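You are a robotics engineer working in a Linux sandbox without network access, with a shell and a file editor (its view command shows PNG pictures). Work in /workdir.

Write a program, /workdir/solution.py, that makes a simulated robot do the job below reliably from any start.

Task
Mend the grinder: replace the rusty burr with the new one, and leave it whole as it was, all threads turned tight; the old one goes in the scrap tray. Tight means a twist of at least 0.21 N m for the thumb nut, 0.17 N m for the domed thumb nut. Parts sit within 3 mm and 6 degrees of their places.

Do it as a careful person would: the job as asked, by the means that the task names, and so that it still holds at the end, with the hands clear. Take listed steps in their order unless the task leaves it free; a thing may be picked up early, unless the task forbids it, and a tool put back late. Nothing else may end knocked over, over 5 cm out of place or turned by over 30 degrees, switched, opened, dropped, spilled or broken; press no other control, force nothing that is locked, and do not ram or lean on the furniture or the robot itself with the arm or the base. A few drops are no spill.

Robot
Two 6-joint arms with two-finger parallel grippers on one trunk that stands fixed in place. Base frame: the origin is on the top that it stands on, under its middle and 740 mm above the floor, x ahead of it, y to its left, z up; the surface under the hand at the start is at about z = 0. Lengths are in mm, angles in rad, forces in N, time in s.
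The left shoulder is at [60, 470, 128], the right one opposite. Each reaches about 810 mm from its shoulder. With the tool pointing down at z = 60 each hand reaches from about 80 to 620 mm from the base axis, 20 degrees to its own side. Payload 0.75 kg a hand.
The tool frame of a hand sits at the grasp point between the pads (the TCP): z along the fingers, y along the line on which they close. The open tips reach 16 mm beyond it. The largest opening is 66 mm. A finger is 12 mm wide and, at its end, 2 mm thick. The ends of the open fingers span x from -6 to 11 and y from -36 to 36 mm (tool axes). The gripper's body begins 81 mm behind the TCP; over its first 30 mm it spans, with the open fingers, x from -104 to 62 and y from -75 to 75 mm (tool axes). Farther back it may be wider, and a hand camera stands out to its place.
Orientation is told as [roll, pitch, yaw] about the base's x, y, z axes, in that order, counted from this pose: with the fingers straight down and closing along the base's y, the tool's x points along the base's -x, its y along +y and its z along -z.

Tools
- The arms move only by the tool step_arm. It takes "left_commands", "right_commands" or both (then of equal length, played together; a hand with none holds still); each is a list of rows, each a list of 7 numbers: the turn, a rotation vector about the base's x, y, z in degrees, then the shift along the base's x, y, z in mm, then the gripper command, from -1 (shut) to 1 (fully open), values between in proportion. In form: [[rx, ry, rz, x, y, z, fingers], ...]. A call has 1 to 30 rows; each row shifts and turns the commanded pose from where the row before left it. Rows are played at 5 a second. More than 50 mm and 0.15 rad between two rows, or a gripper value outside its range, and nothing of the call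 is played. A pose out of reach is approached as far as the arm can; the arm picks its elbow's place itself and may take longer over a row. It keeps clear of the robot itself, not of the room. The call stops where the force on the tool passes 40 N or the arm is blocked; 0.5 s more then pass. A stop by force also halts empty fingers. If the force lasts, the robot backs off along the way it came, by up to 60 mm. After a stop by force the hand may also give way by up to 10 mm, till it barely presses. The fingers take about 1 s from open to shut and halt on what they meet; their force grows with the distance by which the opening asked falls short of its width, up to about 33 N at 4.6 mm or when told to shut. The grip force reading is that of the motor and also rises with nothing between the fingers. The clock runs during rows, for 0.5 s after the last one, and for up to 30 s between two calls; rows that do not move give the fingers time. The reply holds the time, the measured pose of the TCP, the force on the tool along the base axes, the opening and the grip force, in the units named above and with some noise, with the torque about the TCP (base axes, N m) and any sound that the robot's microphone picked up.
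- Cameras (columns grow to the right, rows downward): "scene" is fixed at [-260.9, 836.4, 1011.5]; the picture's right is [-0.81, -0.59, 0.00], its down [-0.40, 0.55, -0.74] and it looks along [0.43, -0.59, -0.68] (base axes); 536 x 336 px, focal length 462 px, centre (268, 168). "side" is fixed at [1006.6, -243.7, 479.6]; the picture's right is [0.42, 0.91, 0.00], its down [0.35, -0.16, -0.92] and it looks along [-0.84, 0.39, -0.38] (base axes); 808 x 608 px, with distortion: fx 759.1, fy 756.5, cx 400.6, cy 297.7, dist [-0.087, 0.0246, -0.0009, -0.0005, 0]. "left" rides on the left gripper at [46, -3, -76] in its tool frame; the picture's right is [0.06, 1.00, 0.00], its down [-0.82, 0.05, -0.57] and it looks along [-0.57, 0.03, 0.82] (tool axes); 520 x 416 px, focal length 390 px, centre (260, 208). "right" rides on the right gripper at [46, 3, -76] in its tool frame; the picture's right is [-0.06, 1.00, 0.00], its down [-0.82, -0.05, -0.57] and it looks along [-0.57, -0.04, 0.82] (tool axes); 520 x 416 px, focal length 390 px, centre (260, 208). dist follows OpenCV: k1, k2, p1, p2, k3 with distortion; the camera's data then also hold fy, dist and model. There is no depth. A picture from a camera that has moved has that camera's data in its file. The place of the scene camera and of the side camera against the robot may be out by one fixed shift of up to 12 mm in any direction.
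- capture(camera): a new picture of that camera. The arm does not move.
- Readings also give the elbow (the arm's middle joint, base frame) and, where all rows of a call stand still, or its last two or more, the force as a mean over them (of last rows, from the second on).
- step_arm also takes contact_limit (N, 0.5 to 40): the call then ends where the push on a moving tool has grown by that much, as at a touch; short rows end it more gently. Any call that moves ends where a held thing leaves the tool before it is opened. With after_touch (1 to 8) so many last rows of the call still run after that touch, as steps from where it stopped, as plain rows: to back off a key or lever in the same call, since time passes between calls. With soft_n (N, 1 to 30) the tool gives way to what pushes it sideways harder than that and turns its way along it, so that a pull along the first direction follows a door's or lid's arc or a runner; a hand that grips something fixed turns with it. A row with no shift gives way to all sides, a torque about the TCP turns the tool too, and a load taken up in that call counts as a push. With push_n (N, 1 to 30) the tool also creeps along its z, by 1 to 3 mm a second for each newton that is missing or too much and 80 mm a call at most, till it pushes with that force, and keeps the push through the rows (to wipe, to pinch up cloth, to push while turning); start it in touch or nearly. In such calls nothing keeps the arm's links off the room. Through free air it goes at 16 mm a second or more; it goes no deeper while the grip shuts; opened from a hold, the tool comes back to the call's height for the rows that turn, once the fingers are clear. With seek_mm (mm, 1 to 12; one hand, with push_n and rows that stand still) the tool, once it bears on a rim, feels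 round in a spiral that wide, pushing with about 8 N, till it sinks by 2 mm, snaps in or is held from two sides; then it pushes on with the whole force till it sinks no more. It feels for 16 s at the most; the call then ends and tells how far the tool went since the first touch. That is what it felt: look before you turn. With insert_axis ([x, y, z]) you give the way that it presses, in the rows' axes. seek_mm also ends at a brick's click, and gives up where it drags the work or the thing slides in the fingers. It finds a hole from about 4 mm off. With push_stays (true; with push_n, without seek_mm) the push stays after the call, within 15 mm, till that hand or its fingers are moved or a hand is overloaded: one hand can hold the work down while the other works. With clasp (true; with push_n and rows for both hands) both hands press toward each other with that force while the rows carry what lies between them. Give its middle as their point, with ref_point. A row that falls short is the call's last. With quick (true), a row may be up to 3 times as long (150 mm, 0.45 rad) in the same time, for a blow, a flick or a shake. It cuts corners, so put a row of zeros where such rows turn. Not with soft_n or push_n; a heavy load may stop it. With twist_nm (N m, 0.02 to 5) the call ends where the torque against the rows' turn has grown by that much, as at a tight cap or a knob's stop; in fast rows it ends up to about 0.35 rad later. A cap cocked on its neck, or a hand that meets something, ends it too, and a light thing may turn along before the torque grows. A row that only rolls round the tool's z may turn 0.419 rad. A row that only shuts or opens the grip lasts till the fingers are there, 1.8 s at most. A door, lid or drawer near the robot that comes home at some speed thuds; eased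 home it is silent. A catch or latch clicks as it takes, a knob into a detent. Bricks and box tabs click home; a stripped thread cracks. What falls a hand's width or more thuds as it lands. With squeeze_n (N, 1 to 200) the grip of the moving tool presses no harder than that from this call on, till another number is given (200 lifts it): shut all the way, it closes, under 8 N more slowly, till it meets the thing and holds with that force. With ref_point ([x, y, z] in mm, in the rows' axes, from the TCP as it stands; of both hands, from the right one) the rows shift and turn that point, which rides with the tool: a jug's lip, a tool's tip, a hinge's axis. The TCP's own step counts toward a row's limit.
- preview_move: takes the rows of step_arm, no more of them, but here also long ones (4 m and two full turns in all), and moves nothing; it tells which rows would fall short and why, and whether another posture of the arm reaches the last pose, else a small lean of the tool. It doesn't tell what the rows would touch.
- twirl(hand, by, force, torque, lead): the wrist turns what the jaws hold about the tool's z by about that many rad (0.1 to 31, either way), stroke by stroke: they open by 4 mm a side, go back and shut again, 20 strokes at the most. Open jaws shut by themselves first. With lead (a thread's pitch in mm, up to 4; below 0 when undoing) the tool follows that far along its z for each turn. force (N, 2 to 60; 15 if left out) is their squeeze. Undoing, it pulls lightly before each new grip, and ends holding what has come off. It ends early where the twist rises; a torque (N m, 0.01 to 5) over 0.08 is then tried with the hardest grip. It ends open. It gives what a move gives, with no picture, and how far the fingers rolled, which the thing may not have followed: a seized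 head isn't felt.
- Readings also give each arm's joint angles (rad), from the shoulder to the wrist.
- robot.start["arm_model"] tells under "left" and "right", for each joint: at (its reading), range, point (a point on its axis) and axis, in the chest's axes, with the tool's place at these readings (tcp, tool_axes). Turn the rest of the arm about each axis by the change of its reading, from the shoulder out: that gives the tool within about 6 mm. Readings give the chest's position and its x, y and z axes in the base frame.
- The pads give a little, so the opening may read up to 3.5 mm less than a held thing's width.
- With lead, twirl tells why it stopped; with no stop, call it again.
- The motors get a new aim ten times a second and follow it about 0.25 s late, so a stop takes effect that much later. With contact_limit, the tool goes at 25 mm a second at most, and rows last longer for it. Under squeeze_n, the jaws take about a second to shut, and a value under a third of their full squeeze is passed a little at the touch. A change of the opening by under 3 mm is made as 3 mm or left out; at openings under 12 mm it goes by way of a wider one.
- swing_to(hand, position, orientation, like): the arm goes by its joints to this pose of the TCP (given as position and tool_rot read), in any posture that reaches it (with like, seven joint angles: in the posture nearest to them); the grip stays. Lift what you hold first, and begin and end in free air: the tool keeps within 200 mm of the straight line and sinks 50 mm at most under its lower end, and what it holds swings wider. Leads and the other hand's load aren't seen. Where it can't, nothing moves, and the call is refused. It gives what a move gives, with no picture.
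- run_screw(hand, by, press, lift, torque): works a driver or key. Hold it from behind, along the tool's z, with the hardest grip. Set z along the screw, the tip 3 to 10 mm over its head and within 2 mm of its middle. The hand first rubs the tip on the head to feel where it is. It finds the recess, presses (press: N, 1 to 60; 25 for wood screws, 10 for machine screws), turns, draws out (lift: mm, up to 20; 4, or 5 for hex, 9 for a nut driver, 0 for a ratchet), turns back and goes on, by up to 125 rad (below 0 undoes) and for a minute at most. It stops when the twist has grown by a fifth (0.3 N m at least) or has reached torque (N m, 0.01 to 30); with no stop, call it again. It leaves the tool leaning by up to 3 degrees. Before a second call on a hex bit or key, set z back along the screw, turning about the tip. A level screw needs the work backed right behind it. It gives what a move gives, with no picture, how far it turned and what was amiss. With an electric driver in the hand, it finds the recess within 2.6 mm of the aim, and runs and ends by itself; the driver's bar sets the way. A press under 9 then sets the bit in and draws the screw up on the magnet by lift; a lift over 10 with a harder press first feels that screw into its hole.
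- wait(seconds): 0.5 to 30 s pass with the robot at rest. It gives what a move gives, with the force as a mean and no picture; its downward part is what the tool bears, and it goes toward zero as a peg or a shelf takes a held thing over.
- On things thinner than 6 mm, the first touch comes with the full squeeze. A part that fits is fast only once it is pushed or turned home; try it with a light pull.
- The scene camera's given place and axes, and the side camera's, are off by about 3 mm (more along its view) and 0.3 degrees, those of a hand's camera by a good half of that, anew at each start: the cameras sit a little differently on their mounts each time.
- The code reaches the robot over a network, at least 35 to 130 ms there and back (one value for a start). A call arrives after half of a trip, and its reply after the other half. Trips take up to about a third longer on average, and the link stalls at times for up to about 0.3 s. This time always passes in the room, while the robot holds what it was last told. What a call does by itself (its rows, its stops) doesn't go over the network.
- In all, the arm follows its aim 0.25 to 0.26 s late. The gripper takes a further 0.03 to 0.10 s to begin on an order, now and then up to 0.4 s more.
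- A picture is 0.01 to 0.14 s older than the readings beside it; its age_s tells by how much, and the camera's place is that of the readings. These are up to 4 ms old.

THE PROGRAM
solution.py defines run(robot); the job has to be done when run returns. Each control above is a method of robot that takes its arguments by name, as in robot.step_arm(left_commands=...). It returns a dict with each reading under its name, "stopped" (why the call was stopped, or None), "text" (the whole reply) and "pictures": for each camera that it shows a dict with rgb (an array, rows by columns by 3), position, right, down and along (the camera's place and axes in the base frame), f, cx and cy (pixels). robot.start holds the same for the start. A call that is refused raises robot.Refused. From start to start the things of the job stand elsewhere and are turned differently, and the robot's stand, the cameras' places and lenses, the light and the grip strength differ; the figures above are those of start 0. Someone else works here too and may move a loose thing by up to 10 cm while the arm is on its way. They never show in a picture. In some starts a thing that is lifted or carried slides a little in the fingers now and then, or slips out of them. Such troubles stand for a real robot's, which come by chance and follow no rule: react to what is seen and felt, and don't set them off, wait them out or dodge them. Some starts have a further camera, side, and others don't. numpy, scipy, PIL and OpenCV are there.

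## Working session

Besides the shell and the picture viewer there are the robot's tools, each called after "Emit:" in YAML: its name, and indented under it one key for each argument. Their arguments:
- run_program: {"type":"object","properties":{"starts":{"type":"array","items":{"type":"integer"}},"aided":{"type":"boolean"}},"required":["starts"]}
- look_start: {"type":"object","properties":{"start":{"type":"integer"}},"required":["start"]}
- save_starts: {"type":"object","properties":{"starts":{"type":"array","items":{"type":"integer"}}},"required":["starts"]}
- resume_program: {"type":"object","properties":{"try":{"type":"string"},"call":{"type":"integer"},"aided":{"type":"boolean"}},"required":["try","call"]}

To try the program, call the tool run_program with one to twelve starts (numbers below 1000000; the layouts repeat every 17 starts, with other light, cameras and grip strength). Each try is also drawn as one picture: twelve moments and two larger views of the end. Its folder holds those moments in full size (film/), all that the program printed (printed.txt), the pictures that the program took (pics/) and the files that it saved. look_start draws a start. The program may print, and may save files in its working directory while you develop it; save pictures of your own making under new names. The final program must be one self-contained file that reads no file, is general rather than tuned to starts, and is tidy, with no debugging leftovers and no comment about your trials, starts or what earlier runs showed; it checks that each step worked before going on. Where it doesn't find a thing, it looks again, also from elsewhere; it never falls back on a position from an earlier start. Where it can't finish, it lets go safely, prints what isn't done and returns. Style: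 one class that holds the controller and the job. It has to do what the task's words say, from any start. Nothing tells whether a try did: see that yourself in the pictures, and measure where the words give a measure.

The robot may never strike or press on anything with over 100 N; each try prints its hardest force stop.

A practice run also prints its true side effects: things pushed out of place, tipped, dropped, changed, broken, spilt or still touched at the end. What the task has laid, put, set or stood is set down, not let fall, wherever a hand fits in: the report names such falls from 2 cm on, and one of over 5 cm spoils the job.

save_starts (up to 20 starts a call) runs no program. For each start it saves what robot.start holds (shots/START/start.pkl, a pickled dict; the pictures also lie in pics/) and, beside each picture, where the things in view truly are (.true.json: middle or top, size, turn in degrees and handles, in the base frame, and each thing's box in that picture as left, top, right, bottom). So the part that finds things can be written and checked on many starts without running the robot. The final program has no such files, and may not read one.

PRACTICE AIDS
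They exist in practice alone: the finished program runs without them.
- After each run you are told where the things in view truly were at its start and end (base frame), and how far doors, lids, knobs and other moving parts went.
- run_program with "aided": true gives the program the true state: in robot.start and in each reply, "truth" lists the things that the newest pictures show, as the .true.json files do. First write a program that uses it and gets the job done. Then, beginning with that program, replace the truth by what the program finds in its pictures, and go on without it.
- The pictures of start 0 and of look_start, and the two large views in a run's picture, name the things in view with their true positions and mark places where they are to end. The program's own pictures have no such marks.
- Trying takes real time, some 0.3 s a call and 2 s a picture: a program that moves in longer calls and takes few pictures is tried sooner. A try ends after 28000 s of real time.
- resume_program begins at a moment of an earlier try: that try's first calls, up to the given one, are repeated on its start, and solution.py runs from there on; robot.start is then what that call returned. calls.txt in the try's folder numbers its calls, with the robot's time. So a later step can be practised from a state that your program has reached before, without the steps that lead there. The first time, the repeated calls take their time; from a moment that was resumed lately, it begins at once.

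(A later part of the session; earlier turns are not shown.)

```bash
cd /workdir && cat p8_plan.py
```

```text
    # ------------------------------------------------------------------------ keeping clear

    def obstacles(self, *but):
        """Points all over the known things that no hand holds."""
        names = [name for name in self.known() if name not in but and self.things[name].on not in HANDS]
        return np.vstack([MAST] + [carry(self.where(name), self.things[name].shape.cloud) for name in names])

    def headroom(self, points, beyond=0.0):
        return (points[:, 2] - self.ground(points, beyond)).min()

    def before_leaflet(self, points):
        """How far the points stay in front of the leaflet that leans behind the board."""
        foot = self.where("board")[0, 3] + BOARD_HALF[1] + 20 if self.things["board"].known else 490
        return (foot + 0.4 * points[:, 2] - points[:, 0]).min()

    def has_room(self, tool, cloud, least, most, margin, above=0.5, beyond=0.0):
        """Whether the hand, at openings from least to most, keeps a margin from the points and stays above the ground."""
        tips = [(x, side * (most / 2 + 2), FINGER_TIP) for x, side in product((-1.9, 8.2), (-1, 1))]
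        corners = carry(tool, np.vstack([tips, PALM_POINTS]))
        return (self.headroom(corners, beyond) > above and self.before_leaflet(corners) > margin
                and distance_to_hand(carry(inverse(tool), cloud), least, most).min() > margin)

    def can_pass(self, hand, tool, cloud):
        """Whether the hand and its load may travel through this pose; unknown ground is given a wide berth."""
        name = self.held(hand)
        if name:
            pose, shape = tool @ self.things[name].pose, self.things[name].shape
            points, others = carry(pose, shape.cloud), carry(inverse(pose), cloud)
            if min(self.headroom(points), self.before_leaflet(points), distance_to(shape.solids, others).min()) < 24:
                return False
        beyond = 110 if abs(tool[1, 3]) > 300 else BOARD_TOP
        return (self.has_room(tool, cloud, 0, self.width(hand) if name else FULL_OPENING, 16, 20, beyond)
                and (self.things["body"].known or tool[2, 3] > 225))

    def fly(self, hand, goal, opening=None):
        """Go to a true pose: up as far as the things on the way ask, across, and down."""
        start, cloud, floor = self.where(hand), self.obstacles(), 0
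        way = np.array([start] + self.path(hand, start, goal, 25, 0.125))
        for pose in way:
            height = max(floor, pose[2, 3])
            while height < 400 and not self.can_pass(hand, self.within_reach(hand, raised(pose, height - pose[2, 3])), cloud):
                floor = height = height + 8
        way = [self.within_reach(hand, pose) for pose in raised(way, np.maximum(floor - way[:, 2, 3], 0))]
        # The tool trails its aim, so the aim waits at each corner.
        rise, descent = (2 * (floor > pose[2, 3]) for pose in (start, goal))
        self.move(hand, *way[:1] * rise, *way, *way[-1:] * descent, goal, pace=30, opening=opening)

    def go_home(self, hand):
        if not self.arms[hand].idle:
            self.fly(hand, frame(TOOL_DOWN, self.arms[hand].shoulder * (1, 0.92, 0) + (220, 0, 290)))
            self.arms[hand].idle = True

    def travel(self, hand, goal, opening=None):
        """Go to a true pose, with the other hand out of the way."""
        self.go_home(self.other(hand))
        self.fly(hand, goal, opening)

    # ------------------------------------------------------------------------ choosing grips and places

    def rise(self, name):
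        """How far a part has to go straight up to be free."""
        return self.pin_height(name) + 5 - self.above_seat(name) if self.on_pin(name) else 20

    def grips(self, name):
        """Tool poses, in a part's own frame, at which the pads close squarely on it."""
        part, pose = PARTS[name], self.where(name)
        spins = np.arange(4) * np.pi / 2 if name == "crank" else np.arange(24) * np.pi / 12 + bearing(pose[2])
        spins = np.array([upright(0, 0, 0, spin) for spin in spins if abs(pose[2, :3] @ heading(spin + np.pi / 2)) < 0.26])
        hold = PINCH @ frame(place=(3 * bool(part.tight), 0, 0))
        leans = np.array([raised(pitched(-lean), part.shape.pad + 4.6 * abs(np.sin(lean)) * np.cos(lean)) @ hold
                          for lean in np.radians(np.arange(-180, 180, 5))])
        return (spins.reshape(-1, 1, 4, 4) @ leans).reshape(-1, 4, 4)

    def pinches(self, name):
        """Tool poses, in a part's own frame, that close on it any way round; they do for moving it to a better place."""
        pose = self.where(name)
        yaws, leans = np.arange(24) * np.pi / 12 + bearing(pose[:, 2]), np.radians(np.arange(-50, 51, 10))
        return inverse(pose) @ np.array([upright(*point + up * UP, yaw) @ pitched(lean) @ PINCH for point, up, yaw, lean
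                                         in product(carry(pose, PARTS[name].shape.holds), (0, 3), yaws, leans)])

    def corridor(self, hand, tools, rise):
        """The strain of taking these tool poses and going straight up from them."""
        return np.maximum(self.strain(hand, tools), self.strain(hand, raised(tools, rise)))

    def can_grip(self, name, pose, grip, rise, cloud, margin, above=0.5):
        """Whether the hand has room to open round a part at this pose, and to go up from it."""
        shape = PARTS[name].shape
        width, opening = span(shape, grip)
        return (distance_to_hand(carry(inverse(grip), shape.cloud), opening, opening).min() > 0.5
                and all(self.has_room(raised(pose @ grip, up), cloud, width, opening, margin, above) for up in (0, rise / 3, rise)))

    def its_seat(self, name):
        """A target: poses for the part with a price for each, and what else a placing there has to meet."""
        part = PARTS[name]
        places = [self.seat(name) @ upright(0, 0, 0, yaw) for yaw in np.arange(part.ahead, 6.2, part.shape.period or np.pi / 12)]
        lean = self.lean_at(self.nearer_hand(self.seat(name)[:3, 3]), name) + 0.1 if part.tight else 0.46
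        return Record(places=np.array(places), price=np.zeros(len(places)), rise=self.pin_height(name) + (2 if part.tight else 5),
                      tilt=0, lean=lean, margin=0.5, spacing=None, halfway=False, on="body")

    def the_tray(self):
        places = [self.where("tray") @ upright(0, 0, TRAY_FLOOR, yaw) for yaw in np.arange(24) * np.pi / 12]
        return Record(places=np.array(places), price=np.zeros(24), rise=30, tilt=0, lean=0.6, margin=2, spacing=None,
                      halfway=False, on="tray")

    def aside(self, name, tilt=0, toward=None, attitude=frame()):
        """Free places on the board: near the grinder, or handy for the arm that is to go on toward a place."""
        spots = carry(self.where("board"), list(product(range(-350, 351, 20), range(-110, 111, 20), [0])))
        taken = cKDTree(np.vstack([self.obstacles(name), *self.keep_off])[:, :2])
        from_grinder = apart(spots, self.where("body")[:3, 3])
        free = (taken.query(spots[:, :2])[0] > PARTS[name].shape.width / 2 + 30) & (from_grinder > 135)
        spots, price = spots[free], from_grinder[free] / 80
        if toward is not None:
            price += (np.maximum(apart(spots, self.arms[self.nearer_hand(toward)].shoulder) - 530, 0) / 20) ** 2
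        turned = np.array([upright(0, 0, 0, yaw) for yaw in np.arange(12) * np.pi / 6]) @ attitude
        places = np.array([upright(*spot) for spot in spots])[:, None] @ turned
        return Record(places=places.reshape(-1, 4, 4), price=np.repeat(price, 12), rise=30, tilt=tilt, lean=np.pi,
                      margin=10, spacing=26, halfway=toward is not None, on=None)

    def next_tools(self, name, poses):
        """The tool poses that would take a part up again from poses of one tilt: from above, or so as to stand it up."""
        shape = PARTS[name].shape
        if tilt_of(poses[0]) < 1:
            tools = poses.copy()
            tools[:, :3, :3] = TOOL_DOWN
            return raised(tools, shape.pad + PAD)
        across = poses[0, :3, 0] if shape.period and tilt_of(poses[0]) > 2.4 else -poses[0, :3, 2]
        return poses @ inverse(poses[0]) @ upright(*carry(poses[0], shape.holds[-1]), bearing(across)) @ pitched(-0.87) @ PINCH

    def placement(self, hand, name, grip, target, cloud, limit=np.inf):
        """The easiest pose at the target for a part in this grip, with its cost, if one costs less than the limit."""
        shape, poses = PARTS[name].shape, target.places
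        if np.pi - tilt_of(grip) > target.lean + 0.1 * self.leeway(hand):
            return None
        if target.tilt:
            spin = yaw_of(grip)
            lying = resting(shape, pitched(np.copysign(target.tilt, grip[:3, 2] @ heading(spin))) @ upright(0, 0, 0, -spin))
            if carry(lying, shape.cloud)[:, 2].max() > shape.width + 25:
                return None
            poses = poses @ lying
        if abs((poses[0] @ grip)[2, 2]) < 0.45 or abs((poses[0] @ grip)[2, 1]) > 0.55:
            return None
        costs = self.corridor(hand, poses @ grip, target.rise) + target.price
        if target.halfway:
            next_tools = self.next_tools(name, poses)
            costs += np.min([*(self.corridor(either, next_tools, 20) for either in HANDS), np.full(len(poses), 100)], 0)
        for i in np.argsort(costs)[:300]:
            if costs[i] >= limit:
                break
            if target.spacing and (self.inside_board(carry(poses[i], shape.cloud)).min() < 16 or distance_to(
                    shape.solids, carry(inverse(poses[i]), np.vstack([cloud, *self.keep_off]))).min() < target.spacing):
                continue
            if target.halfway and not self.has_room(next_tools[i], cloud, 0, FULL_OPENING, 8, -np.inf):
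                continue
            if self.can_grip(name, poses[i], grip, target.rise, cloud, target.margin - 2 * self.leeway(hand), -3):
                return Record(pose=poses[i], cost=costs[i])
        return None

    def plan(self, name, target, rough=False):
        """The hand and the grip that bring a part from where it lies to a target most easily, if any do."""
        pose, rise, cloud = self.where(name), self.rise(name), self.obstacles(name)
        grips = self.pinches(name) if rough else self.grips(name)
        # The camera sees best how a long part is turned where the fingers close along its x; slanting faces slip.
        price = 4 * np.abs(grips[:, 1, 1]) * bool(PARTS[name].shape.period) + 4 * np.abs(np.sin(2 * np.arcsin(0.999 * grips[:, 2, 1])))
        options = [(cost, hand, grip) for hand in HANDS for cost, grip in zip(self.corridor(hand, pose @ grips, rise) + price, grips)]
        best, plan, placings = np.inf, None, 0
        for cost, hand, grip in sorted(options, key=lambda option: option[0]):
            if cost + target.price.min() >= best or placings > (8 if target.spacing else 200):
                break
            if self.can_grip(name, pose, grip, rise, cloud, -1.5 if rough else 0.5):
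                cost += 0 if self.on_pin(name) or self.can_grip(name, pose, grip, rise, cloud, 5) else 3
                found = self.placement(hand, name, grip, target, cloud, best - cost)
                if found:
                    best, plan = cost + found.cost, (hand, grip)
                placings += plan is not None
        return plan

    def as_it_lies(self, name):
        """What describes the free places for a part that keeps its present tilt."""
        return partial(self.aside, name, 0, self.seat(name)[:3, 3], resting(PARTS[name].shape, self.where(name)))

    def detour(self, name, toward):
        """A half-way target for a part that can't go to its place at once, and the plan for that.

        It is let go as nearly upright as can be; failing that, it is laid where it is easier to get at.
        """
        tilts = [tilt for tilt in np.radians([0, 15, 30, 95, 110]) if tilt < max(tilt_of(self.where(name)) - 0.7, 0.1)]
        stages = [partial(self.aside, name, tilt, toward) for tilt in tilts]
        for stage, rough in [*product(stages, (False, True) if name == "crank" else [False]), *product([self.as_it_lies(name)], (False, True))]:
            plan = self.plan(name, stage(), rough)
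            if plan:
                return stage, plan
        if name in self.handled:
            self.mistrusted[name] = [self.middle(name)]
            self.forget(name)
        raise Setback(f"the fingers can't get at the {name}")
```

```bash
cd /workdir && sed -n 1,290p p9_job.py
```

```text
    # ------------------------------------------------------------------------ picking up and setting down

    def square_in(self, hand, name):
        return abs(self.width(hand) - PARTS[name].shape.width) < 3.5

    def gripping(self, hand, name):
        """Whether the shut fingers have a part between them, and not just its pin."""
        return self.arms[hand].opening == 0 and (self.square_in(hand, name) if self.on_pin(name) else self.width(hand) > 5)

    def watch(self, hand, name):
        """Look, and make sure that a part is still there: in the fingers, or where it was."""
        view, on, lost = self.look(hand, name), self.things[name].on, None
        if on == hand:
            if not self.gripping(hand, name):
                raise Setback(f"the {name} has left the fingers")
        elif on == "body" and self.missing(view, on):
            lost = on
        elif self.missing(view, name, PARTS[name].shape.proof - 0.15 if on != "body" else 0.25 * (name in self.handled)):
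            lost = name
        if lost:
            self.forget(lost)
            raise Setback(f"the {lost} isn't where it was")
        return view

    def approach(self, hand, name, tool, rise):
        """Bring the open fingers down round a part; tool() gives the pose, from where the part is seen by then."""
        planned, top = self.middle(name), max(rise + 12, 45)
        self.arms[hand].wide = span(PARTS[name].shape, inverse(self.where(name)) @ tool())[1]
        self.travel(hand, self.within_reach(hand, raised(tool(), top)), self.arms[hand].wide)
        for up in [up for up in (60, 30, 14, 0) if up < top - 8]:
            self.watch(hand, name)
            if apart(self.middle(name), planned) > 12:
                raise Setback(f"the {name} has been moved")
            self.move(hand, self.within_reach(hand, raised(tool(), up)))
        self.watch(hand, name)
        self.settle(hand, tool())

    def grip(self, hand, name, squeeze=FULL_SQUEEZE):
        self.play(hand, opening=0, rest=1, squeeze_n=squeeze)
        self.handled.add(name)
        if not self.gripping(hand, name):
            self.forget(name)
            raise Setback(f"the fingers have missed the {name}")

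    def hold(self, hand, name, pose):
        """From now on a part moves with the hand, at this pose in the tool's frame."""
        self.enter(name, hand, pose, slip(pose, 1) + spread(0.5, 1, 1, 0.5))
        self.arms[hand].taken = pose

    def take(self, hand, name, grip):
        self.approach(hand, name, lambda: self.where(name) @ grip, self.rise(name))
        self.grip(hand, name)
        self.hold(hand, name, inverse(self.where(hand)) @ self.where(name))
        self.lift(hand, name)

    def lift(self, hand, name):
        """Raise a held part straight up, along its pin if it is on one, till it is free."""
        start, on_pin, hitches = self.where(hand), self.on_pin(name), 0
        top = start[2, 3] + self.rise(name)
        for count in range(1, 30):
            here = self.where(hand)[:3, 3]
            if here[2] > top - 3:
                self.watch(hand, name)
                return
            sideways = self.seat(name)[:3, 3] - self.where(name)[:3, 3] if on_pin else start[:3, 3] - here
            up = min(12 if on_pin else 25, top + 2 - here[2])
            self.glide(hand, frame(start[:3, :3], here + (*sideways[:2], up)), pace=5)
            hitch = self.where(hand)[2, 3] - here[2] < 0.3 * up
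            hitches += hitch
            if hitches > 4:
                break
            if on_pin and (hitch or count % 3 == 0):
                self.watch(hand, name)
        self.sink(hand, lambda above: raised(start, above), 0)
        self.let_go(hand, name, "body" if on_pin else None)
        raise Setback(f"the {name} sticks")

    def sink(self, hand, tool, until):
        """Go down to tool(until) in short steps; returns False if something bears the load sooner."""
        above = self.where(hand)[2, 3] - tool(0)[2, 3]
        heights = np.linspace(above, until, int(abs(above - until) / 7.5) + 2)[1:]
        return all(self.land(hand, tool(height)) for height in heights)

    def let_go(self, hand, name, on):
        """Open the fingers round a part that something else bears now, and go up clear of it; a tilted one settles anew."""
        self.hand_over(name, on, spread(1.5, 1.5, 3, 2))
        self.bed_down(name)
        if tilt_of(self.where(name)) > 0.2 and not self.on_pin(name):
            self.forget(name)
        self.ease(hand, self.arms[hand].wide)
        start = self.where(hand)
        for up in (16, max(self.rise(name) + 12, 45)):
            self.move(hand, self.within_reach(hand, raised(start, up)), pace=4 + up / 8)
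            if self.things[name].known:
                self.watch(hand, name)
        self.locate(name)

    def set_down(self, hand, name, target):
        """Carry a held part to a target, which target() describes, and stand it there."""
        for _ in range(ATTEMPTS):
            there = target()
            found = self.placement(hand, name, inverse(self.things[name].pose), there, self.obstacles(name))
            if not found:
                raise Setback(f"there is no place for the {name}")

            def tool(above):
                return raised(found.pose, above) @ inverse(self.things[name].pose)

            self.travel(hand, self.within_reach(hand, tool(60 if there.on else 30)))
            if not there.on:
                break
            before = self.where(there.on)[:3, 3]
            if self.missing(self.look(hand, there.on), there.on):
                self.forget(there.on)
                self.locate(there.on)
            elif apart(self.where(there.on)[:3, 3], before) < 5:
                break
        self.watch(hand, name)
        self.move(hand, tool(5))
        self.sink(hand, tool, -16)
        self.let_go(hand, name, there.on)

    def bring(self, name, target):
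        """Pick a part up so that it can go to the target, righting it or passing it on first if need be."""
        for _ in range(ATTEMPTS):
            self.locate(name)
            plan = self.plan(name, target())
            if plan:
                self.take(plan[0], name, plan[1])
                return plan[0]
            halfway, (hand, grip) = self.detour(name, target().places[0, :3, 3])
            self.take(hand, name, grip)
            self.set_down(hand, name, halfway)
        raise Setback(f"no grip brings the {name} to its place")

    def check_grip(self, hand, name):
        """Look at a held part; if it has slid or swung far in the fingers, it has to be taken anew."""
        view = self.watch(hand, name)
        change = self.things[name].pose @ inverse(self.arms[hand].taken)
        slid = np.linalg.norm(carry(change, PAD * UP) - PAD * UP)
        if slid > (4.5 if PARTS[name].tight else 7) or tilt_of(change) > 0.25 or not self.square_in(hand, name):
            raise Setback(f"the {name} has shifted in the fingers")
        return view

    def hover(self, hand, name, tool, height):
        """Bring a held part exactly over its seat; tool(height) gives the pose for a height above that."""
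        for _ in range(4):
            self.move(hand, self.within_reach(hand, tool(height)))
            self.check_grip(hand, name)
            if self.is_at(hand, self.within_reach(hand, tool(height)), 0.9, 4):
                return

    def line_up(self, hand, name, tool):
        """Bring a held part just over its pin."""
        top, planned = self.pin_height(name), self.seat(name)[:3, 3]
        if not self.is_at(hand, tool(top + 10), 5, 12):
            self.travel(hand, self.within_reach(hand, tool(top + 22)))
        if self.missing(self.check_grip(hand, name), "body") or apart(self.seat(name)[:3, 3], planned) > 12:
            self.forget("body")
            raise Setback("the grinder has been moved")
        self.move(hand, self.within_reach(hand, tool(top + 12)))
        self.check_grip(hand, name)
        self.hover(hand, name, tool, top + 4.5)

    def insert(self, hand, name):
        """Lower a held part over its pin until it rests, feeling round where it catches on a ledge."""
        part = PARTS[name]
        found = self.placement(hand, name, inverse(self.things[name].pose), self.its_seat(name), self.obstacles(name))
        if not found:
            raise Setback(f"the {name} sits badly in the fingers")
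        yaw, offset = yaw_of(inverse(self.seat(name)) @ found.pose), np.zeros(3)

        def tool(height):
            place = frame(place=(*offset[:2], height)) @ self.seat(name) @ upright(0, 0, 0, yaw + offset[2])
            return place @ inverse(self.things[name].pose)

        steps = np.diff(FEELERS, axis=0) @ turn(-yaw_of(tool(0)) * UP)
        feelers = {ledge: iter(steps) for ledge in (self.pin_height(name), *part.ledges, 0)}
        self.line_up(hand, name, tool)
        lowest = self.above_seat(name)
        while True:
            ledge = next((ledge for ledge in feelers if ledge < lowest + min(1.5, ledge / 3)), 0)
            self.land(hand, tool(max(lowest - 10, ledge - 6)))
            self.check_grip(hand, name)
            above = self.above_seat(name)
            if above < -4 or lowest - 1.5 < above < part.seated:
                return
            if above < lowest - 1.5:
                lowest = above
                if above < min(part.ledges) - 2:
                    offset[:2] += 0.8 * gap(tool(above), self.where(hand))[:2]
                continue
            step = next(feelers[ledge], None)
            if step is None:
                raise Setback(f"the {name} won't go down")
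            offset += step
            self.glide(hand, self.within_reach(hand, tool(above + 4)))

    # ------------------------------------------------------------------------ threads

    def on_axis(self, hand, name, twist):
        """The tool pose for turning a nut, at this twist of the wrist."""
        seat = self.seat(name)[:3, 3]
        pads = seat + (PARTS[name].shape.pad + np.clip(self.above_seat(name), 1, 7)) * UP
        return self.within_reach(hand, upright(*pads, self.azimuth(hand, seat) + twist) @ frame(TOOL_DOWN, PAD * UP))

    def lean_at(self, hand, name):
        """How far the hand has to lean to reach a nut."""
        return np.pi - tilt_of(self.on_axis(hand, name, 0))

    def stroke_range(self, hand, name, tool=None, half=WIDEST_TWIST):
        """The least and the greatest twist of the widest stroke that has room round a nut; a leaning hand turns less."""
        width, cloud, runs = PARTS[name].shape.width, self.obstacles(name), [[]]
        for twist in np.linspace(-WIDEST_TWIST, WIDEST_TWIST, 64):
            if self.has_room(tool(twist) if tool else self.on_axis(hand, name, twist), cloud, width, width + GAPE, 2.5):
                runs[-1].append(twist)
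            else:
                runs.append([])
        run = max(runs, key=lambda run: len(run) - 2 * abs(np.mean(run or [0])))
        if len(run) < 6:
            raise Setback(f"there is no room to turn the {name}")
        if self.lean_at(hand, name) > 0.035:
            half = min(half, np.arcsin(min(0.09 / self.lean_at(hand, name), 0.93)))
        middle = np.clip(0, min(run[0] + half, np.mean(run)), max(run[-1] - half, np.mean(run)))
        return max(run[0], middle - half), min(run[-1], middle + half)

    def twist(self, hand, name):
        return wrap(yaw_of(self.where(hand)) - self.azimuth(hand, self.seat(name)[:3, 3]))

    def ready_stroke(self, hand, name, twist=None):
        """Open the fingers, roll back if a twist is given, and return to the nut's axis; a stroke may drag the grinder."""
        twist = self.twist(hand, name) if twist is None else twist
        tool = partial(self.on_axis, hand, name, twist)
        self.roll(hand, twist - self.twist(hand, name), PARTS[name].shape.width + GAPE)
        self.doubt("body", spread(1.2, 0, 0, 0.8))
        self.watch(hand, name)
        if apart(self.where(hand)[:3, 3], tool()[:3, 3]) > 7:
            self.back_off(hand)
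            self.approach(hand, name, tool, 25)
        elif not self.is_at(hand, tool(), 1.3, 3):
            self.settle(hand, tool())

    def stroke(self, hand, name, by, **options):
        """Turn the gripped nut, which climbs or sinks with that; returns whether a rise in twist ended it."""
        before = self.twist(hand, name)
        stopped = self.roll(hand, by, **options)
        lead = (self.twist(hand, name) - before) / (2 * np.pi) * THREAD_PITCH
        above = self.above_seat(name)
        self.things[name].pose = raised(self.things[name].pose, np.clip(above + lead, 0, THREAD_LENGTH) - above)
        self.doubt(name, spread(z=0.05 + abs(lead) / 3))
        return stopped

    def comes_free(self, hand):
        """Pull lightly on the gripped nut; returns whether it has come up."""
        start = self.where(hand)
        if all(self.glide(hand, self.within_reach(hand, raised(start, up))) > -lag for up, lag in ((5.5, 3), (14, 7))):
            return True
        self.glide(hand, start)
        return False

    def unscrew(self, name):
        """Turn a nut off its thread and lift it; returns the hand that holds it."""
        hand = self.nearer_hand(self.seat(name)[:3, 3])
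        low, high = self.stroke_range(hand, name)
        self.approach(hand, name, partial(self.on_axis, hand, name, low), 25)
        next_pull = (THREAD_LENGTH - (self.above_seat(name) if name in self.handled else 0)) / THREAD_PITCH
        for turns in np.arange(high - low, 2 * np.pi * MOST_TURNS, high - low) / (2 * np.pi):
            self.grip(hand, name)
            self.stroke(hand, name, high - low)
            if turns > next_pull:
                pose, next_pull = inverse(self.where(hand)) @ self.where(name), turns + 0.2
                if self.comes_free(hand):
                    self.hold(hand, name, pose)
                    self.watch(hand, name)
                    return hand
                self.doubt("body", spread(1.5, 0, 0, 1))
            self.ready_stroke(hand, name, low)
        raise Setback(f"the {name} doesn't come off")

    def catch_thread(self, hand, name):
        """Set a held nut on its stud and turn it, pressing lightly, till a pull no longer lifts it."""
        offset, leaning = FEELERS[0], tilt_of(self.things[name].pose) < np.radians(176.5)

        def tool(height, twist):
            seat, grip = self.seat(name)[:3, 3] + (*offset[:2], height), inverse(self.things[name].pose)
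            return self.within_reach(hand, upright(*seat, self.azimuth(hand, seat) + twist - yaw_of(grip)) @ grip, seat)

        low, high = self.stroke_range(hand, name, partial(tool, THREAD_LENGTH), 0.9 if leaning else WIDEST_TWIST)
        twists = np.linspace(high, low, int((high - low) / 0.38) + 2)
        press = 0.032 * apart(self.seat(name)[:3, 3], self.arms[hand].shoulder)
```

```bash
cd /workdir && sed -n 290,530p p9_job.py
```

```text
        press = 0.032 * apart(self.seat(name)[:3, 3], self.arms[hand].shoulder)
        for offset in FEELERS[:7]:
            self.line_up(hand, name, partial(tool, twist=high))
            self.sink(hand, partial(tool, twist=high), self.pin_height(name) - 7)
            rest = self.above_seat(name)
            self.glide(hand, *[tool(rest - press, twist) for twist in twists], tool(rest - 2, low))
            if not self.comes_free(hand):
                self.enter(name, "body", raised(PARTS[name].seat, THREAD_LENGTH), spread(0.4, 0.7, 1, 0.2))
                return
        raise Setback(f"the {name} doesn't catch its thread")

    def screw_on(self, hand, name):
        """Run a nut that is on its stud down the thread, and tighten it."""
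        (low, high), stopped = self.stroke_range(hand, name), False
        if self.is_at(hand, self.on_axis(hand, name, self.twist(hand, name)), 5, 8):
            self.ready_stroke(hand, name)
        else:
            self.approach(hand, name, partial(self.on_axis, hand, name, high), 25)
        for _ in range(int(2 * np.pi * MOST_TURNS / (high - low))):
            if (stopped or self.above_seat(name) < 0.1) and self.tighten(hand, name, high):
                return
            self.ready_stroke(hand, name, high)
            self.grip(hand, name, SLIPPING_TWIST / PARTS[name].shape.grip_lever)
            stopped = self.stroke(hand, name, low - high, step=0.3 if self.above_seat(name) > 2.5 else 0.15, twist_nm=RUNNING_TWIST)
            if stopped:
                # A stop leaves the aim off the axis, where a roll could catch on the hopper.
                self.ready_stroke(hand, name)
        raise Setback(f"the {name} doesn't come tight")

    def tighten(self, hand, name, high):
        """Draw a nut up with the hardest grip till the twist is enough; returns False if it still runs freely."""
        for attempt in range(4):
            self.ready_stroke(hand, name, high - 0.15 * attempt)
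            self.grip(hand, name)
            readings = [0, 0]
            for count in range(24):
                self.stroke(hand, name, -0.03)
                readings.append(self.reply[hand + "_wrist_torque"][2])
                twist = np.mean(readings[-3:])
                if twist > RUNNING_TWIST and self.above_seat(name) > 3.5:
                    self.back_off(hand)
                    self.unscrew(name)
                    raise Setback(f"the {name} has jammed on its thread")
                if twist > PARTS[name].tight + TWIST_MARGIN * (1 - attempt / 6):
                    self.tightened.add(name)
                    self.ease(hand)
                    return True
                if count > 10 and twist < 0.8 * RUNNING_TWIST:
                    return False
        raise Setback(f"the fingers slip on the {name} before it is tight")

    # ------------------------------------------------------------------------ the job

    def survey(self):
        self.locate("body", (330, 0))
        if not self.things["board"].known:
            for side in (0, 0.7):
                self.view_of(self.middle("hopper"), 240, side, self.other(self.nearer_hand(self.middle("body"))))
            self.find_board()
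        left, right = carry(self.where("board"), [(-230, -60, 0), (230, 0, 0)])
        self.locate("new burr", left)
        self.keep_off = [carry(self.where("new burr"), SHAPES["peg"].cloud)]
        if not self.things["peg"].known:
            self.search("peg", left, within=90, rounds=1)
        self.locate("tray", right)

    def take_off(self, name):
        """Take a part off the grinder and stand it on the board."""
        self.locate("body")
        self.locate(name)
        aside = partial(self.aside, name)
        if PARTS[name].tight and self.on_pin(name):
            self.set_down(self.unscrew(name), name, aside)
        elif tilt_of(self.where(name)) > 0.2 or apart(self.middle(name), self.where("body")[:3, 3]) < 115:
            self.set_down(self.bring(name, aside), name, aside)

    def scrap(self, name):
        for thing in ("body", "tray", name):
            self.locate(thing)
        if not self.in_tray(name):
            self.set_down(self.bring(name, self.the_tray), name, self.the_tray)
        if not self.in_tray(name):
            raise Setback(f"the {name} isn't in the tray")

    def misfit(self, name):
        """Whether a part is seen to be off its seat; the crank droops till its nut is tight."""
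        miss = gap(self.seat(name), self.where(name))
        droop = np.radians(7) if name == "crank" and "domed nut" not in self.tightened else 0
        turned = max(tilt_of(self.where(name)) - droop, abs(self.askew(name)))
        return np.hypot(*miss[:2]) > 2.5 or miss[2] > PARTS[name].seated + 0.3 or turned > np.radians(6)

    def seat_it(self, name):
        """From now on a part is taken to be on its seat."""
        yaw = yaw_of(inverse(self.seat(name)) @ self.where(name))
        self.enter(name, "body", PARTS[name].seat @ upright(0, 0, 0, yaw), spread(0.4, 0.2, 0.3, 0.5))

    def put_on(self, name):
        """Put a part back on its seat."""
        self.locate("body")
        self.locate(name)
        if not self.on_pin(name) or self.misfit(name):
            hand = self.bring(name, partial(self.its_seat, name))
            self.insert(hand, name)
            self.let_go(hand, name, "body")
        if self.misfit(name):
            raise Setback(f"the {name} isn't on its seat")
        if name != "crank":
            self.seat_it(name)

    def fasten(self, name):
        """Put a nut back on its stud and turn it tight."""
        self.locate("body")
        self.locate(name)
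        hand = self.nearer_hand(self.seat(name)[:3, 3])
        if not self.on_pin(name):
            hand = self.bring(name, partial(self.its_seat, name))
            self.catch_thread(hand, name)
        if name not in self.tightened:
            self.screw_on(hand, name)
        self.seat_it(name)
        self.back_off(hand)

    def turn_back_crank(self):
        """Take the crank by its knob and lead it round to its place; the arm yields, so it is aimed beyond that."""
        def tool(hand, spin, crank):
            return self.within_reach(hand, crank @ upright(*KNOB, spin) @ PINCH)

        hand, spin = min(product(HANDS, (-np.pi / 2, np.pi / 2)), key=lambda way: self.strain(way[0], tool(*way, self.seat("crank"))))
        self.approach(hand, "crank", lambda: tool(hand, spin, self.where("crank")), 20)
        self.grip(hand, "crank", LIGHT_SQUEEZE)
        seat, angle = self.seat("crank"), self.askew("crank")
        for _ in range(4):
            if abs(self.askew("crank")) < np.radians(1):
                break
            angle = np.clip(angle - self.askew("crank"), -CRANK_PLAY, CRANK_PLAY)
            self.glide(hand, tool(hand, spin, seat @ upright(0, 0, 0, angle)))
            self.doubt("crank", spread(0.3, 0.1, 0.3, 3))
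            self.doubt("body", spread(1, 0, 0, 1))
            self.watch(hand, "crank")
        self.back_off(hand)

    def square_crank(self):
        """The domed nut drags the crank round within the play of its square: turn it back, and tighten the nut anew."""
        for last in (False, False, True):
            self.fasten("domed nut")
            self.locate("crank")
            self.doubt("crank", spread(0.5, 0.5, 4, 4))
            for side in (0.8, -0.8):
                self.view_of(self.middle("hopper"), 220, side)
            if last or abs(self.askew("crank")) < np.radians(3.5):
                return
            self.tightened.discard("domed nut")
            self.turn_back_crank()

    def check(self):
        """Go over the seats of the parts, and look into the tray once more."""
        for name in ABOVE_THE_BURR:
            if self.misfit(name):
                print(f"The {name} seems to sit askew.")
        view = self.view_of(self.middle("tray"), 220)
        for name in ("tray", "rusty burr"):
            if self.missing(view, name):
                self.forget(name)
        self.scrap("rusty burr")

    def back_off(self, hand):
        """Raise the fingers above everything; they open first, unless they are shut on nothing."""
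        start = self.where(hand)
        self.ease(hand, self.arms[hand].wide if self.width(hand) > 3 else None)
        if start[2, 3] < 205:
            self.glide(hand, self.within_reach(hand, raised(start, 15)), pace=5)
            self.move(hand, self.within_reach(hand, raised(start, max(205 - start[2, 3], 30))), pace=20)

    def recover(self):
        """Get the hands empty and clear after a setback; what they still hold is stood on the board."""
        for hand in HANDS:
            name = self.held(hand)
            for action in (self.put_away, self.lower_away, self.back_off) if name or not self.arms[hand].idle else ():
                try:
                    action(hand)
                except (Setback, self.robot.Refused):
                    continue

    def put_away(self, hand):
        name = self.held(hand)
        if name and self.gripping(hand, name):
            self.lift(hand, name)
            stands = self.placement(hand, name, inverse(self.things[name].pose), self.aside(name), self.obstacles(name))
            self.set_down(hand, name, partial(self.aside, name) if stands else self.as_it_lies(name))

    def lower_away(self, hand):
        """Give up what a hand is said to hold; if it is still in the fingers, it is first lowered till it rests."""
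        name, start = self.held(hand), self.where(hand)
        if name:
            gripping = self.gripping(hand, name)
            self.forget(name)
            if gripping:
                self.sink(hand, lambda above: raised(start, above - start[2, 3]), 0)

    def attempt(self, text, step, *args):
        """Do one step of the job, trying again after a setback; returns whether it worked."""
        for _ in range(ATTEMPTS):
            try:
                step(*args)
                return True
            except (Setback, self.robot.Refused) as setback:
                print(f"Setback ({text}): {setback}")
                self.recover()
        return False

    def steps(self):
        return ([("find the things", self.survey)]
                + [(f"take off the {name}", self.take_off, name) for name in reversed(ABOVE_THE_BURR)]
                + [("put the rusty burr in the tray", self.scrap, "rusty burr")]
                + [(f"put on the {name}", self.fasten if PARTS[name].tight else self.put_on, name)
                   for name in ("new burr", *ABOVE_THE_BURR)]
                + [("square up the crank", self.square_crank), ("check the work", self.check)])

    def run(self):
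        for hand in HANDS:
            self.find_fingers(hand)
            self.fix_aim(hand)
        steps = self.steps()
        while steps and self.attempt(*steps[0]):
            steps.pop(0)
        for hand in HANDS:
            self.attempt(f"withdraw the {hand} hand", self.go_home, hand)
        print("Not done: " + "; ".join(step[0] for step in steps) if steps else "The grinder is mended.")


def run(robot):
    GrinderRepair(robot).run()
```

```bash
cd /workdir && ls runs/027_start61/ runs/027_start61/film; ls runs/027_start61/o | tail -12; cat m.sh; grep -n "" runs/027_start61/printed.txt | tail -5 | cut -c1-300
```

```text
runs/027_start61/:
calls.txt
ckpt_00_3.1_98.4.pkl
ckpt_01_147.7_27.4.pkl
ckpt_02_268.5_174.0.pkl
ckpt_03_326.4_319.5.pkl
core_used.py
film
film.png
log.txt
o
pics
printed.txt
s
solution.py

runs/027_start61/film:
00_0s.png
01_41s.png
02_63s.png
03_86s.png
04_122s.png
05_165s.png
06_203s.png
07_255s.png
08_325s.png
09_403s.png
10_472s.png
11_576s.png
065.jpg
066.jpg
067.jpg
068.jpg
069.jpg
070.jpg
071.jpg
072.jpg
073.jpg
074.jpg
075.jpg
076.jpg
#!/bin/bash
# m.sh run cols scale n n n
cd /workdir; python3 - "$@" <<'P'
import sys,glob,cv2,numpy as np
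d=sorted(glob.glob('runs/%s*'%sys.argv[1]))[-1]; c=int(sys.argv[2]); s=float(sys.argv[3])
ims=[cv2.resize(cv2.imread('%s/o/%03d.jpg'%(d,int(n))),None,fx=s,fy=s,interpolation=cv2.INTER_AREA) for n in sys.argv[4:]]
while len(ims)%c: ims.append(ims[0]*0)
cv2.imwrite('v/a.png',np.vstack([np.hstack(ims[r:r+c]) for r in range(0,len(ims),c)]))
P
4:Setback (take off the second nut): stopped in row 10 (right hand): the force on the tool passed its limit at 40 N (the readings are from after the stop); the commanded pose is now the measured one
5:Setback (take off the second nut): stopped in row 10 (right hand): the force on the tool passed its limit at 40 N (the readings are from after the stop); the commanded pose is now the measured one
6:Setback (take off the second nut): stopped in row 10 (right hand): the force on the tool passed its limit at 40 N (the readings are from after the stop); the commanded pose is now the measured one
7:HALT setbacks
8:END steps 3 clock 576 calls 268 pics 76 wall 1109 cpu 60
```

```bash
cd /workdir && cat p6_see.py | sed -n 1,140p
```

```text
    # ------------------------------------------------------------------------ the model of the scene

    def add(self, name, shape):
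        size = len(self.covariance)
        self.covariance = np.pad(self.covariance, (0, 6))
        self.things[name] = Record(slot=slice(size, size + 6), shape=shape, on=None, pose=frame(), known=False)

    def enter(self, name, on, pose, doubt):
        """Start afresh with a thing, from its pose relative to what it is on."""
        thing = self.things[name]
        thing.on, thing.pose, thing.known = on, pose, True
        self.covariance[thing.slot], self.covariance[:, thing.slot] = 0, 0
        self.doubt(name, doubt)

    def doubt(self, name, more):
        """Add to the uncertainty of a thing, in the axes of what it is on."""
        slot = self.things[name].slot
        self.covariance[slot, slot] += more

    def doubt_arm(self, hand):
        """The zeros of an arm's joints are off by degrees, yet over the table its tool is off by a few millimetres only."""
        self.enter(hand, None, frame(), spread(3.5, 2.2, 0.3, 0.3))
        self.enter(hand + " joints", None, np.zeros(6), np.diag(JOINT_DOUBT ** 2))
        motions = self.joint_motions(hand, frame(TOOL_DOWN, self.arms[hand].shoulder * (1, 0.7, 0) + (320, 0, 100)))
        mixing = np.eye(len(self.covariance))
        mixing[self.things[hand].slot, self.things[hand + " joints"].slot][:3] = -motions[:, :3].T
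        self.covariance = mixing @ self.covariance @ mixing.T

    def hand_over(self, name, to, doubt):
        """From now on the thing moves with another (or with nothing)."""
        self.enter(name, to, inverse(self.where(to)) @ self.where(name), doubt)

    def forget(self, name):
        self.hand_over(name, None, spread())
        for member in self.family(name):
            self.things[member].known = False

    def where(self, name):
        """The true pose of a thing in the base frame."""
        if name is None:
            return frame()
        if name in HANDS:
            return nudged(self.reading(name), self.arm_error(name, self.reading(name)))
        return self.where(self.things[name].on) @ self.things[name].pose

    def middle(self, name):
        return carry(self.where(name), self.things[name].shape.middle)

    def motions(self, name):
        """How a thing moves with every unknown of its own, as a six-vector in the base frame."""
        thing, motions = self.things[name], np.zeros((6, len(self.covariance)))
        motions[:, thing.slot] = np.kron(np.eye(2), self.where(thing.on)[:3, :3])
        if name in HANDS:
            motions[:, self.things[name + " joints"].slot] = self.joint_motions(name, self.reading(name)).T
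        return motions

    def chain(self, name):
        """A thing, what it is on, what that is on, and so on."""
        return [] if name is None else [name] + self.chain(self.things[name].on)

    def family(self, name):
        """A thing and all that is on it."""
        return [member for member in self.things if name in self.chain(member)]

    def known(self):
        return [name for name, thing in self.things.items() if thing.known and thing.shape.edges]

    def held(self, hand):
        return next((name for name in PARTS if self.things[name].on == hand), None)

    def poses(self):
        return {name: thing.pose for name, thing in self.things.items()}

    def correct(self, poses, change):
        for name, thing in self.things.items():
            thing.pose = (np.add if name.endswith("joints") else nudged)(poses[name], change[thing.slot])

    # ------------------------------------------------------------------------ seeing

    def photograph(self, hand):
        """Take a picture; whatever may have shifted since the last one becomes less certain."""
        arm, now = self.arms[hand], self.reading(hand)
        travel = gap(arm.last_look, now)
        drift = min(0.25 + 0.007 * np.linalg.norm(travel[:3]) + 0.4 * np.linalg.norm(travel[3:]), 1.5)
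        self.doubt(hand, spread(drift, drift, 0.06 + 0.15 * drift, 0.1 + 0.2 * drift))
        for name in self.known():
            if self.things[name].on is None:
                self.doubt(name, spread(0.2, 0, 0, 0.04 if name == "board" else 0.15))
            elif self.things[name].on == hand:
                self.doubt(name, slip(self.things[name].pose, min(drift, 1.2)))
        arm.last_look = now
        return self.as_view(hand, self.robot.capture(camera=hand)["pictures"][hand])

    def as_view(self, hand, picture):
        view = develop(picture)
        view.hand, view.opening = hand, self.width(hand)
        camera, view.fingers = self.things[hand + " camera"].pose, np.zeros(view.rgb.shape[:2], np.uint8)
        edges = finger_edges(view.opening)
        for finger in (edges[:3], edges[3:]):
            tips = project(view, camera, [end for edge in finger for end in edge[2:4]])
            far = [tips[i] + 700 * unit(tips[i + 1] - tips[i]) for i in (0, 4)]
            cv2.fillConvexPoly(view.fingers, cv2.convexHull(np.vstack([tips, far]).astype(np.int32)), 1)
        view.fingers = cv2.dilate(view.fingers, np.ones((11, 11), np.uint8))
        return view

    def in_sight(self, view, points, border=3, past=()):
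        """Which points are in the picture, and hidden by neither the fingers nor a known thing."""
        camera = self.where(view.hand + " camera")
        eye, pixels = camera[:3, 3], project(view, camera, points)
        sight = ((points - eye) @ camera[:3, 2] > 20) & (pixels > border).all(1) & (pixels < view.size - 1 - border).all(1)
        if view.hand + " fingers" in past or not sight.any():
            return sight
        points, pixels = points[sight], pixels[sight].astype(int)
        _, y, z = carry(inverse(self.where(view.hand)), points).T
        between = (z < FINGER_TIP) & (np.abs(y) < view.opening / 2 + 0.1 * np.minimum(FINGER_TIP - z, 40) - 0.5)
        blocked, rays = (view.fingers[pixels[:, 1], pixels[:, 0]] > 0) & ~between, unit(points - eye)
        for name in {*self.known(), *past}:
            shape, pose = self.things[name].shape, self.where(name)
            towards = carry(pose, shape.middle) - eye
            if (rays @ towards).max() ** 2 > towards @ towards - shape.size ** 2:
                blocked |= hidden(shape.solids, carry(inverse(pose), points), carry(inverse(pose), eye))
        sight[sight] = ~blocked
        return sight

    def edges_in(self, view, names, spacing=4.5):
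        """The points of these things' edges that the model expects to be visible."""
        camera, rows = self.where(view.hand + " camera"), []
        for index, name in enumerate(names):
            pose = self.where(name)
            eye = carry(inverse(pose), camera[:3, 3])
            for edge in self.things[name].shape.edges:
                points, along, outward = trace(edge, eye, spacing * max(np.linalg.norm(eye), 80) / view.f)
                rows.append((carry(pose, points), along @ pose[:3, :3].T, outward @ pose[:3, :3].T,
                             np.full(len(points), edge[1]), np.full(len(points), index)))
        columns = [np.concatenate(column) for column in zip(*rows)]
        sight = self.in_sight(view, columns[0], past=names)
        points, along, outward, contrast, owner = (column[sight] for column in columns)
        pixels = project(view, camera, points)
        normals = unit(project(view, camera, points + 0.1 * along) - pixels)[:, ::-1] * (1, -1)
        normals *= np.copysign(1, ((project(view, camera, points + 0.1 * outward) - pixels) * normals).sum(1))[:, None]
```

```bash
cd /workdir && cat p7_find.py
```

```text
    # ------------------------------------------------------------------------ finding things

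    def inside_board(self, places):
        """How far these places lie within the board's edge."""
        if not self.things["board"].known:
            return np.zeros(np.shape(places)[:-1])
        return (BOARD_HALF - np.abs(carry(inverse(self.where("board")), places)[..., :2])).min(-1)

    def ground(self, places, beyond=0.0):
        return np.where(self.inside_board(places) > -3, BOARD_TOP, beyond)

    def seat(self, name):
        return self.where("body") @ PARTS[name].seat

    def above_seat(self, name):
        return self.where(name)[2, 3] - self.seat(name)[2, 3]

    def askew(self, name):
        """How far a part is turned from its seat."""
        period = PARTS[name].shape.period
        return wrap(yaw_of(self.where(name)) - yaw_of(self.seat(name)), period) if period else 0

    def pin_height(self, name):
        return PARTS[name].pin_top - PARTS[name].seat[2, 3]

    def fits_pin(self, name, pose):
        """Whether a part at this pose is on the shaft or on its stud, at whatever height."""
        miss = gap(self.seat(name), pose)
        return np.hypot(*miss[:2]) < 0.22 * PARTS[name].shape.width and tilt_of(pose) < 0.35 and -4 < miss[2] < self.pin_height(name) + 2

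    def on_pin(self, name):
        return self.fits_pin(name, self.where(name))

    def in_tray(self, name):
        return self.things["tray"].known and (np.abs(carry(inverse(self.where("tray")), self.middle(name))) < (45, 35, 27)).all()

    def view_of(self, spot, distance, side=0.0, hand=None):
        """Look at a spot from about this far, turned so much to one side; with the nearer hand if none is given."""
        hand, cloud = hand or self.nearer_hand(spot), self.obstacles()
        for more, turned in product((0, 40, 80, 130), (side, side / 2, 0, 0.8, -0.8, 2.3, -2.3)):
            back = frame(TOOL_DOWN, (46 - 0.36 * (distance + more), 0, 0.93 * (distance + more) - 76))
            pose = self.within_reach(hand, upright(*spot, self.azimuth(hand, spot) + turned) @ back, spot)
            if self.strain(hand, pose) < np.inf and self.can_pass(hand, pose, cloud):
                self.travel(hand, pose, None if self.held(hand) else FULL_OPENING)
                return self.look(hand)
        return None

    def hiding_places(self, name):
        """Spots on the board and the table, and for a dropped part on the grinder, close enough to miss nothing."""
        spots = np.array(list(product(np.arange(140, 501, 60), np.arange(-420, 541, 60), [LID_TOP])))
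        if name != "body":
            spots[:, 2] = self.ground(spots)
        if name in self.handled:
            tops = [*product((-60, 0, 60), (-30, 30), [0]), *product((0, *STUDS), [0], [FLANGE_TOP]), (0, 0, HOPPER_TOP)]
            spots = np.vstack([carry(self.where("body"), tops), spots])
        return spots

    def footholds(self, name, eye, middle):
        """Where a thing could stand that is seen in the direction of a place, at whatever distance."""
        ground = LID_TOP if name == "body" else self.ground(middle)
        if name not in self.handled:
            return [np.append(middle[:2], ground)]
        levels, half = [ground, *LID_TOP + np.array([0, FLANGE_TOP, HOPPER_TOP])], self.things[name].shape.middle[2]
        spots = [eye + (level + half - eye[2]) / (middle - eye)[2] * (middle - eye) - half * UP for level in levels]
        return spots[:1] + [spot for spot in spots[1:] if (np.abs(carry(inverse(self.where("body")), spot)[:2]) < (100, 70)).all()]

    def pin_poses(self, name):
        """How a part can come to rest on its pin."""
        part = PARTS[name]
        heights = (0, THREAD_LENGTH) if part.tight else (0, *part.ledges)
        return [self.seat(name) @ upright(0, 0, height, yaw)
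                for height, yaw in product(heights, np.arange(0, part.shape.period or 0.01, np.radians(5)))]

    def guesses(self, name, spots, fine=False):
        """Poses to try: each way that a thing can lie, at each of the spots."""
        shape, poses, step = self.things[name].shape, [], np.radians(5 if fine else 10)
        if name == "body":
            half = np.pi if self.things["crank"].on == "body" else np.pi / 2
            return [upright(*spot, yaw_of(self.where(name)) + angle) for spot in spots for angle in np.arange(-half, half, step)]
        rests = shape.rests if name in self.handled else shape.rests[:1]
        if fine and name in PARTS and not shape.period:
            rests = tipped(0, 15, 30, 50, 70, 90, 110, 125, 145, 165, 180)
        for rest in rests:
            lying = resting(shape, rest)
            if shape.period:
                yaws = np.arange(0, shape.period, step)
            else:
                yaws = [0] if abs(rest[2, 2]) > 0.99 else np.arange(0, 2 * np.pi, np.radians(22.5 if fine else 36))
            poses += [upright(*spot, yaw) @ lying for spot in spots for yaw in yaws]
        return poses

    def gaps(self, name, points):
        """How far these points of a thing lie outside each other thing that is known."""
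        others = set(self.known()) - set(self.family(name))
        return [distance_to(self.things[other].shape.solids, carry(inverse(self.where(other)), points)) for other in others]

    def can_lie(self, name, pose):
        """Whether there is room for a thing at this pose, and something under it."""
        shape = self.things[name].shape
        points, middle = carry(pose, shape.cloud), carry(pose, shape.middle)
        gaps = self.gaps(name, points)
        if any((others < -1.5).mean() > 0.2 for others in gaps):
            return False
        if name in PARTS and self.headroom(points) > 25:
            return any(others.min() < 6 for others in gaps)
        return middle[0] > 100 and self.before_leaflet(points) > -15 and (name not in PARTS or self.headroom(points) > -14)

    def plausibility(self, name, pose):
        """Less than one where a thing sinks into the ground, or wouldn't stay unless it leans on something."""
        shape = self.things[name].shape
        if name not in self.handled or self.fits_pin(name, pose):
            return 1.2
        askew = min(abs(tilt_of(pose) - tilt_of(rest)) for rest in shape.rests)
        sunk = min(self.headroom(carry(pose, shape.cloud)), 0)
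        return (0.7 + 0.3 * np.exp(-(askew / 0.15) ** 2)) * np.exp(-(sunk / 10) ** 2)

    def mask_known(self, view):
        """Leave out of further matches in a picture the edges that known things account for."""
        if not view.masked and self.known():
            for u, v in self.edges_in(view, self.known(), 2).pixels:
                cv2.circle(view.unexplained, (round(u), round(v)), 2, 0, -1)
            view.maps, view.masked = {}, True

    def likely_poses(self, view, name, spots, fine=False):
        """Where a thing could be near these spots; best first."""
        self.mask_known(view)
        found = self.match(view, name, self.guesses(name, spots, fine), 44)
        found = self.match(view, name, [guess.pose for guess in found[:60]], 6)
        found = [guess for guess in found if guess.score > LIKELY and self.can_lie(name, guess.pose)]
        return sorted(found, key=lambda guess: -guess.score * self.plausibility(name, guess.pose))

    def search(self, name, around, within=np.inf, rounds=3):
        """Look for a thing, nearest to a place first; returns whether it is found.

        Each further round looks from another side and is content with less. The first leaves out a mistrusted place.
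        """
        shape = self.things[name].shape
        pinned = name in self.handled and self.on_pin(name)
        lay_there = pinned or name in self.handled and self.headroom(carry(self.where(name), shape.cloud)) < 8
        self.forget(name)
        for side, promise, stricter in ((0, 0.27, 0.11), (1.1, LIKELY, 0.05), (-1.1, LIKELY, -0.03))[:rounds]:
            proof = shape.proof + stricter * (name in self.handled)
            refuted = self.mistrusted.pop(name, [])
            if lay_there and not refuted and self.examine(name, around, proof - pinned * (0.1 if PARTS[name].tight else 0.3)):
                return True
            spots = self.hiding_places(name)
            spots = spots[np.argsort(apart(spots, around))][np.sort(apart(spots, around)) < within]
            while len(spots):
                view, covered, found = self.view_of(spots[0], 320, side), np.zeros(len(spots), bool), []
                if view:
                    eye = self.where(view.hand + " camera")[:3, 3]
                    covered = self.in_sight(view, spots + 12 * UP, 30) & (np.linalg.norm(spots - eye, axis=1) < 450)
                    found = self.likely_poses(view, name, spots[covered])
                covered[0] = True
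                spots, most = spots[~covered], len(refuted) + 3
                for middle in [carry(guess.pose, shape.middle) for guess in found if guess.score > promise]:
                    if len(refuted) < most and all(apart(middle, at) > 30 for at in refuted):
                        if self.examine(name, middle, proof):
                            return True
                        refuted.append(middle)
        return False

    def weigh(self, name, pose, views):
        """Fit a guess to earlier pictures; its score is how many more of its edge points they bear out than not."""
        reply, before, covariance = self.reply, self.poses(), self.covariance
        self.covariance = covariance.copy()
        self.enter(name, None, pose, spread(3, 3, 6, 8))
        for view in views + views[:-1]:
            self.reply, view.hits[name] = view.reply, ()
            self.enter(view.hand, None, view.poses[view.hand], spread(0.8, 0.8, 0.1, 0.2))
            self.enter(view.hand + " joints", None, view.poses[view.hand + " joints"], spread())
            self.fit(view, [name], widest=6)
        pose, (share, count) = self.where(name), support(views, [name])
        self.reply, self.covariance = reply, covariance
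        self.correct(before, np.zeros(len(covariance)))
        self.forget(name)
        return Record(pose=pose, share=share, score=(share - 0.45) * count * self.plausibility(name, pose))

    def likeliest_pose(self, name, middle, distance):
        """How a thing seems to lie near a place, and the last picture taken for that.

        One picture leaves the distance and the tilt of a dropped part open, so its guesses are weighed in three.
        """
        shape, views, found = self.things[name].shape, [], []
        for side in (0, 1.1, -1.1):
            view = self.view_of(middle, distance, side)
            if not view:
                break
            view.reply, view.poses = self.reply, self.poses()
            views.append(view)
            spots = self.footholds(name, self.where(view.hand + " camera")[:3, 3], middle)
            fresh = [guess for spot in spots for guess in distinct(self.likely_poses(view, name, [spot], fine=True), shape, 8)]
            if name not in self.handled:
                return (fresh[0].pose if fresh else None), view
            if apart(middle, self.seat(name)[:3, 3]) < 30 + shape.size:
                fresh += distinct(self.match(view, name, self.pin_poses(name), 4), shape, 3)
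            weighed = [self.weigh(name, guess.pose, views) for guess in found + fresh]
            weighed = [guess for guess in weighed if guess.score > 0 and self.can_lie(name, guess.pose)]
            found = distinct(sorted(weighed, key=score, reverse=True), shape, 8)
            if not found:
                break
            middle = carry(found[0].pose, shape.middle)
        return (found[0].pose, views[-1]) if found and found[0].score > 12 else (None, None)

    def examine(self, name, middle, proof):
        """Look at a place closely from three sides; if that share of a thing's edges shows, it is known from then on."""
        distance = 160 + self.things[name].shape.size
        pose, view = self.likeliest_pose(name, middle, distance)
        if pose is None:
            return False
        doubt = spread(4, 5, 9, 6) if name in PARTS else spread(4, 0, 0, 4)
        self.enter(name, None, pose, doubt / 4 if name in self.handled else doubt)
        for member in self.family(name):
            self.things[member].known = True
        self.fit(view, self.family(name), widest=6)
        views = [view]
        for side in (0,) if name in self.handled else (0.9, -0.9):
            if support(views, self.family(name))[0] > proof - 0.15:
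                views += filter(None, [self.view_of(self.middle(name), distance, side)])
        lopsided = name in self.handled and np.mean([weakest_support(view, name) for view in views]) < proof - 0.15
        if support(views, self.family(name))[0] < proof or lopsided or not self.can_lie(name, self.where(name)):
            self.forget(name)
            return False
        if name in PARTS:
            self.bed_down(name)
        return True

    def bed_down(self, name):
        """A part that seems to be on its pin, or to stand free on something level, is taken to."""
        pose, shape = self.where(name), PARTS[name].shape
        floor = self.ground(pose[:3, 3]) + TRAY_FLOOR * self.in_tray(name)
        level = min(floor, LID_TOP, LID_TOP + FLANGE_TOP, key=lambda level: abs(level - pose[2, 3]))
        standing = upright(*pose[:2, 3], level, yaw_of(pose))
        if self.on_pin(name):
            self.hand_over(name, "body", spread(1, 1.5, 3, 2))
        elif tilt_of(pose) < 0.2 and abs(pose[2, 3] - level) < 5 and all(
                gaps.min() > 1.5 for gaps in self.gaps(name, carry(standing, shape.cloud[shape.cloud[:, 2] > 2]))):
            self.enter(name, None, standing, spread(1.5, 0.3, 0.7, 2))

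    def locate(self, name, around=None):
        """See to it that the place of a thing is known."""
        if not self.things[name].known and not self.search(name, self.middle(name) if around is None else around):
            raise Setback(f"can't find the {name}")

    def find_board(self):
        """Find the board by the rim at one of its ends."""
        poses = [upright(x, y, BOARD_TOP, yaw) for x, y, yaw in
                 product((280, 330, 380), range(-150, 201, 50), np.radians(np.arange(-96, -83, 1.5)))]
        for y, side in product((400, -340), (0.7, -0.3)):
            view = self.view_of(np.array([330.0, y, BOARD_TOP]), 380, side * np.sign(y))
            found = self.match(view, "board", [guess.pose for guess in self.match(view, "board", poses, 36)[:20]], 8)
            if found:
                self.enter("board", None, found[0].pose, spread(6, 0, 0, 1.5))
                self.fit(view, ["board"])
                slot = self.things["board"].slot
                if support([view], ["board"])[0] > 0.6 and self.covariance[slot, slot].diagonal()[:2].max() < 5.5 ** 2:
                    return
                self.forget("board")
        raise Setback("can't find the board")
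```

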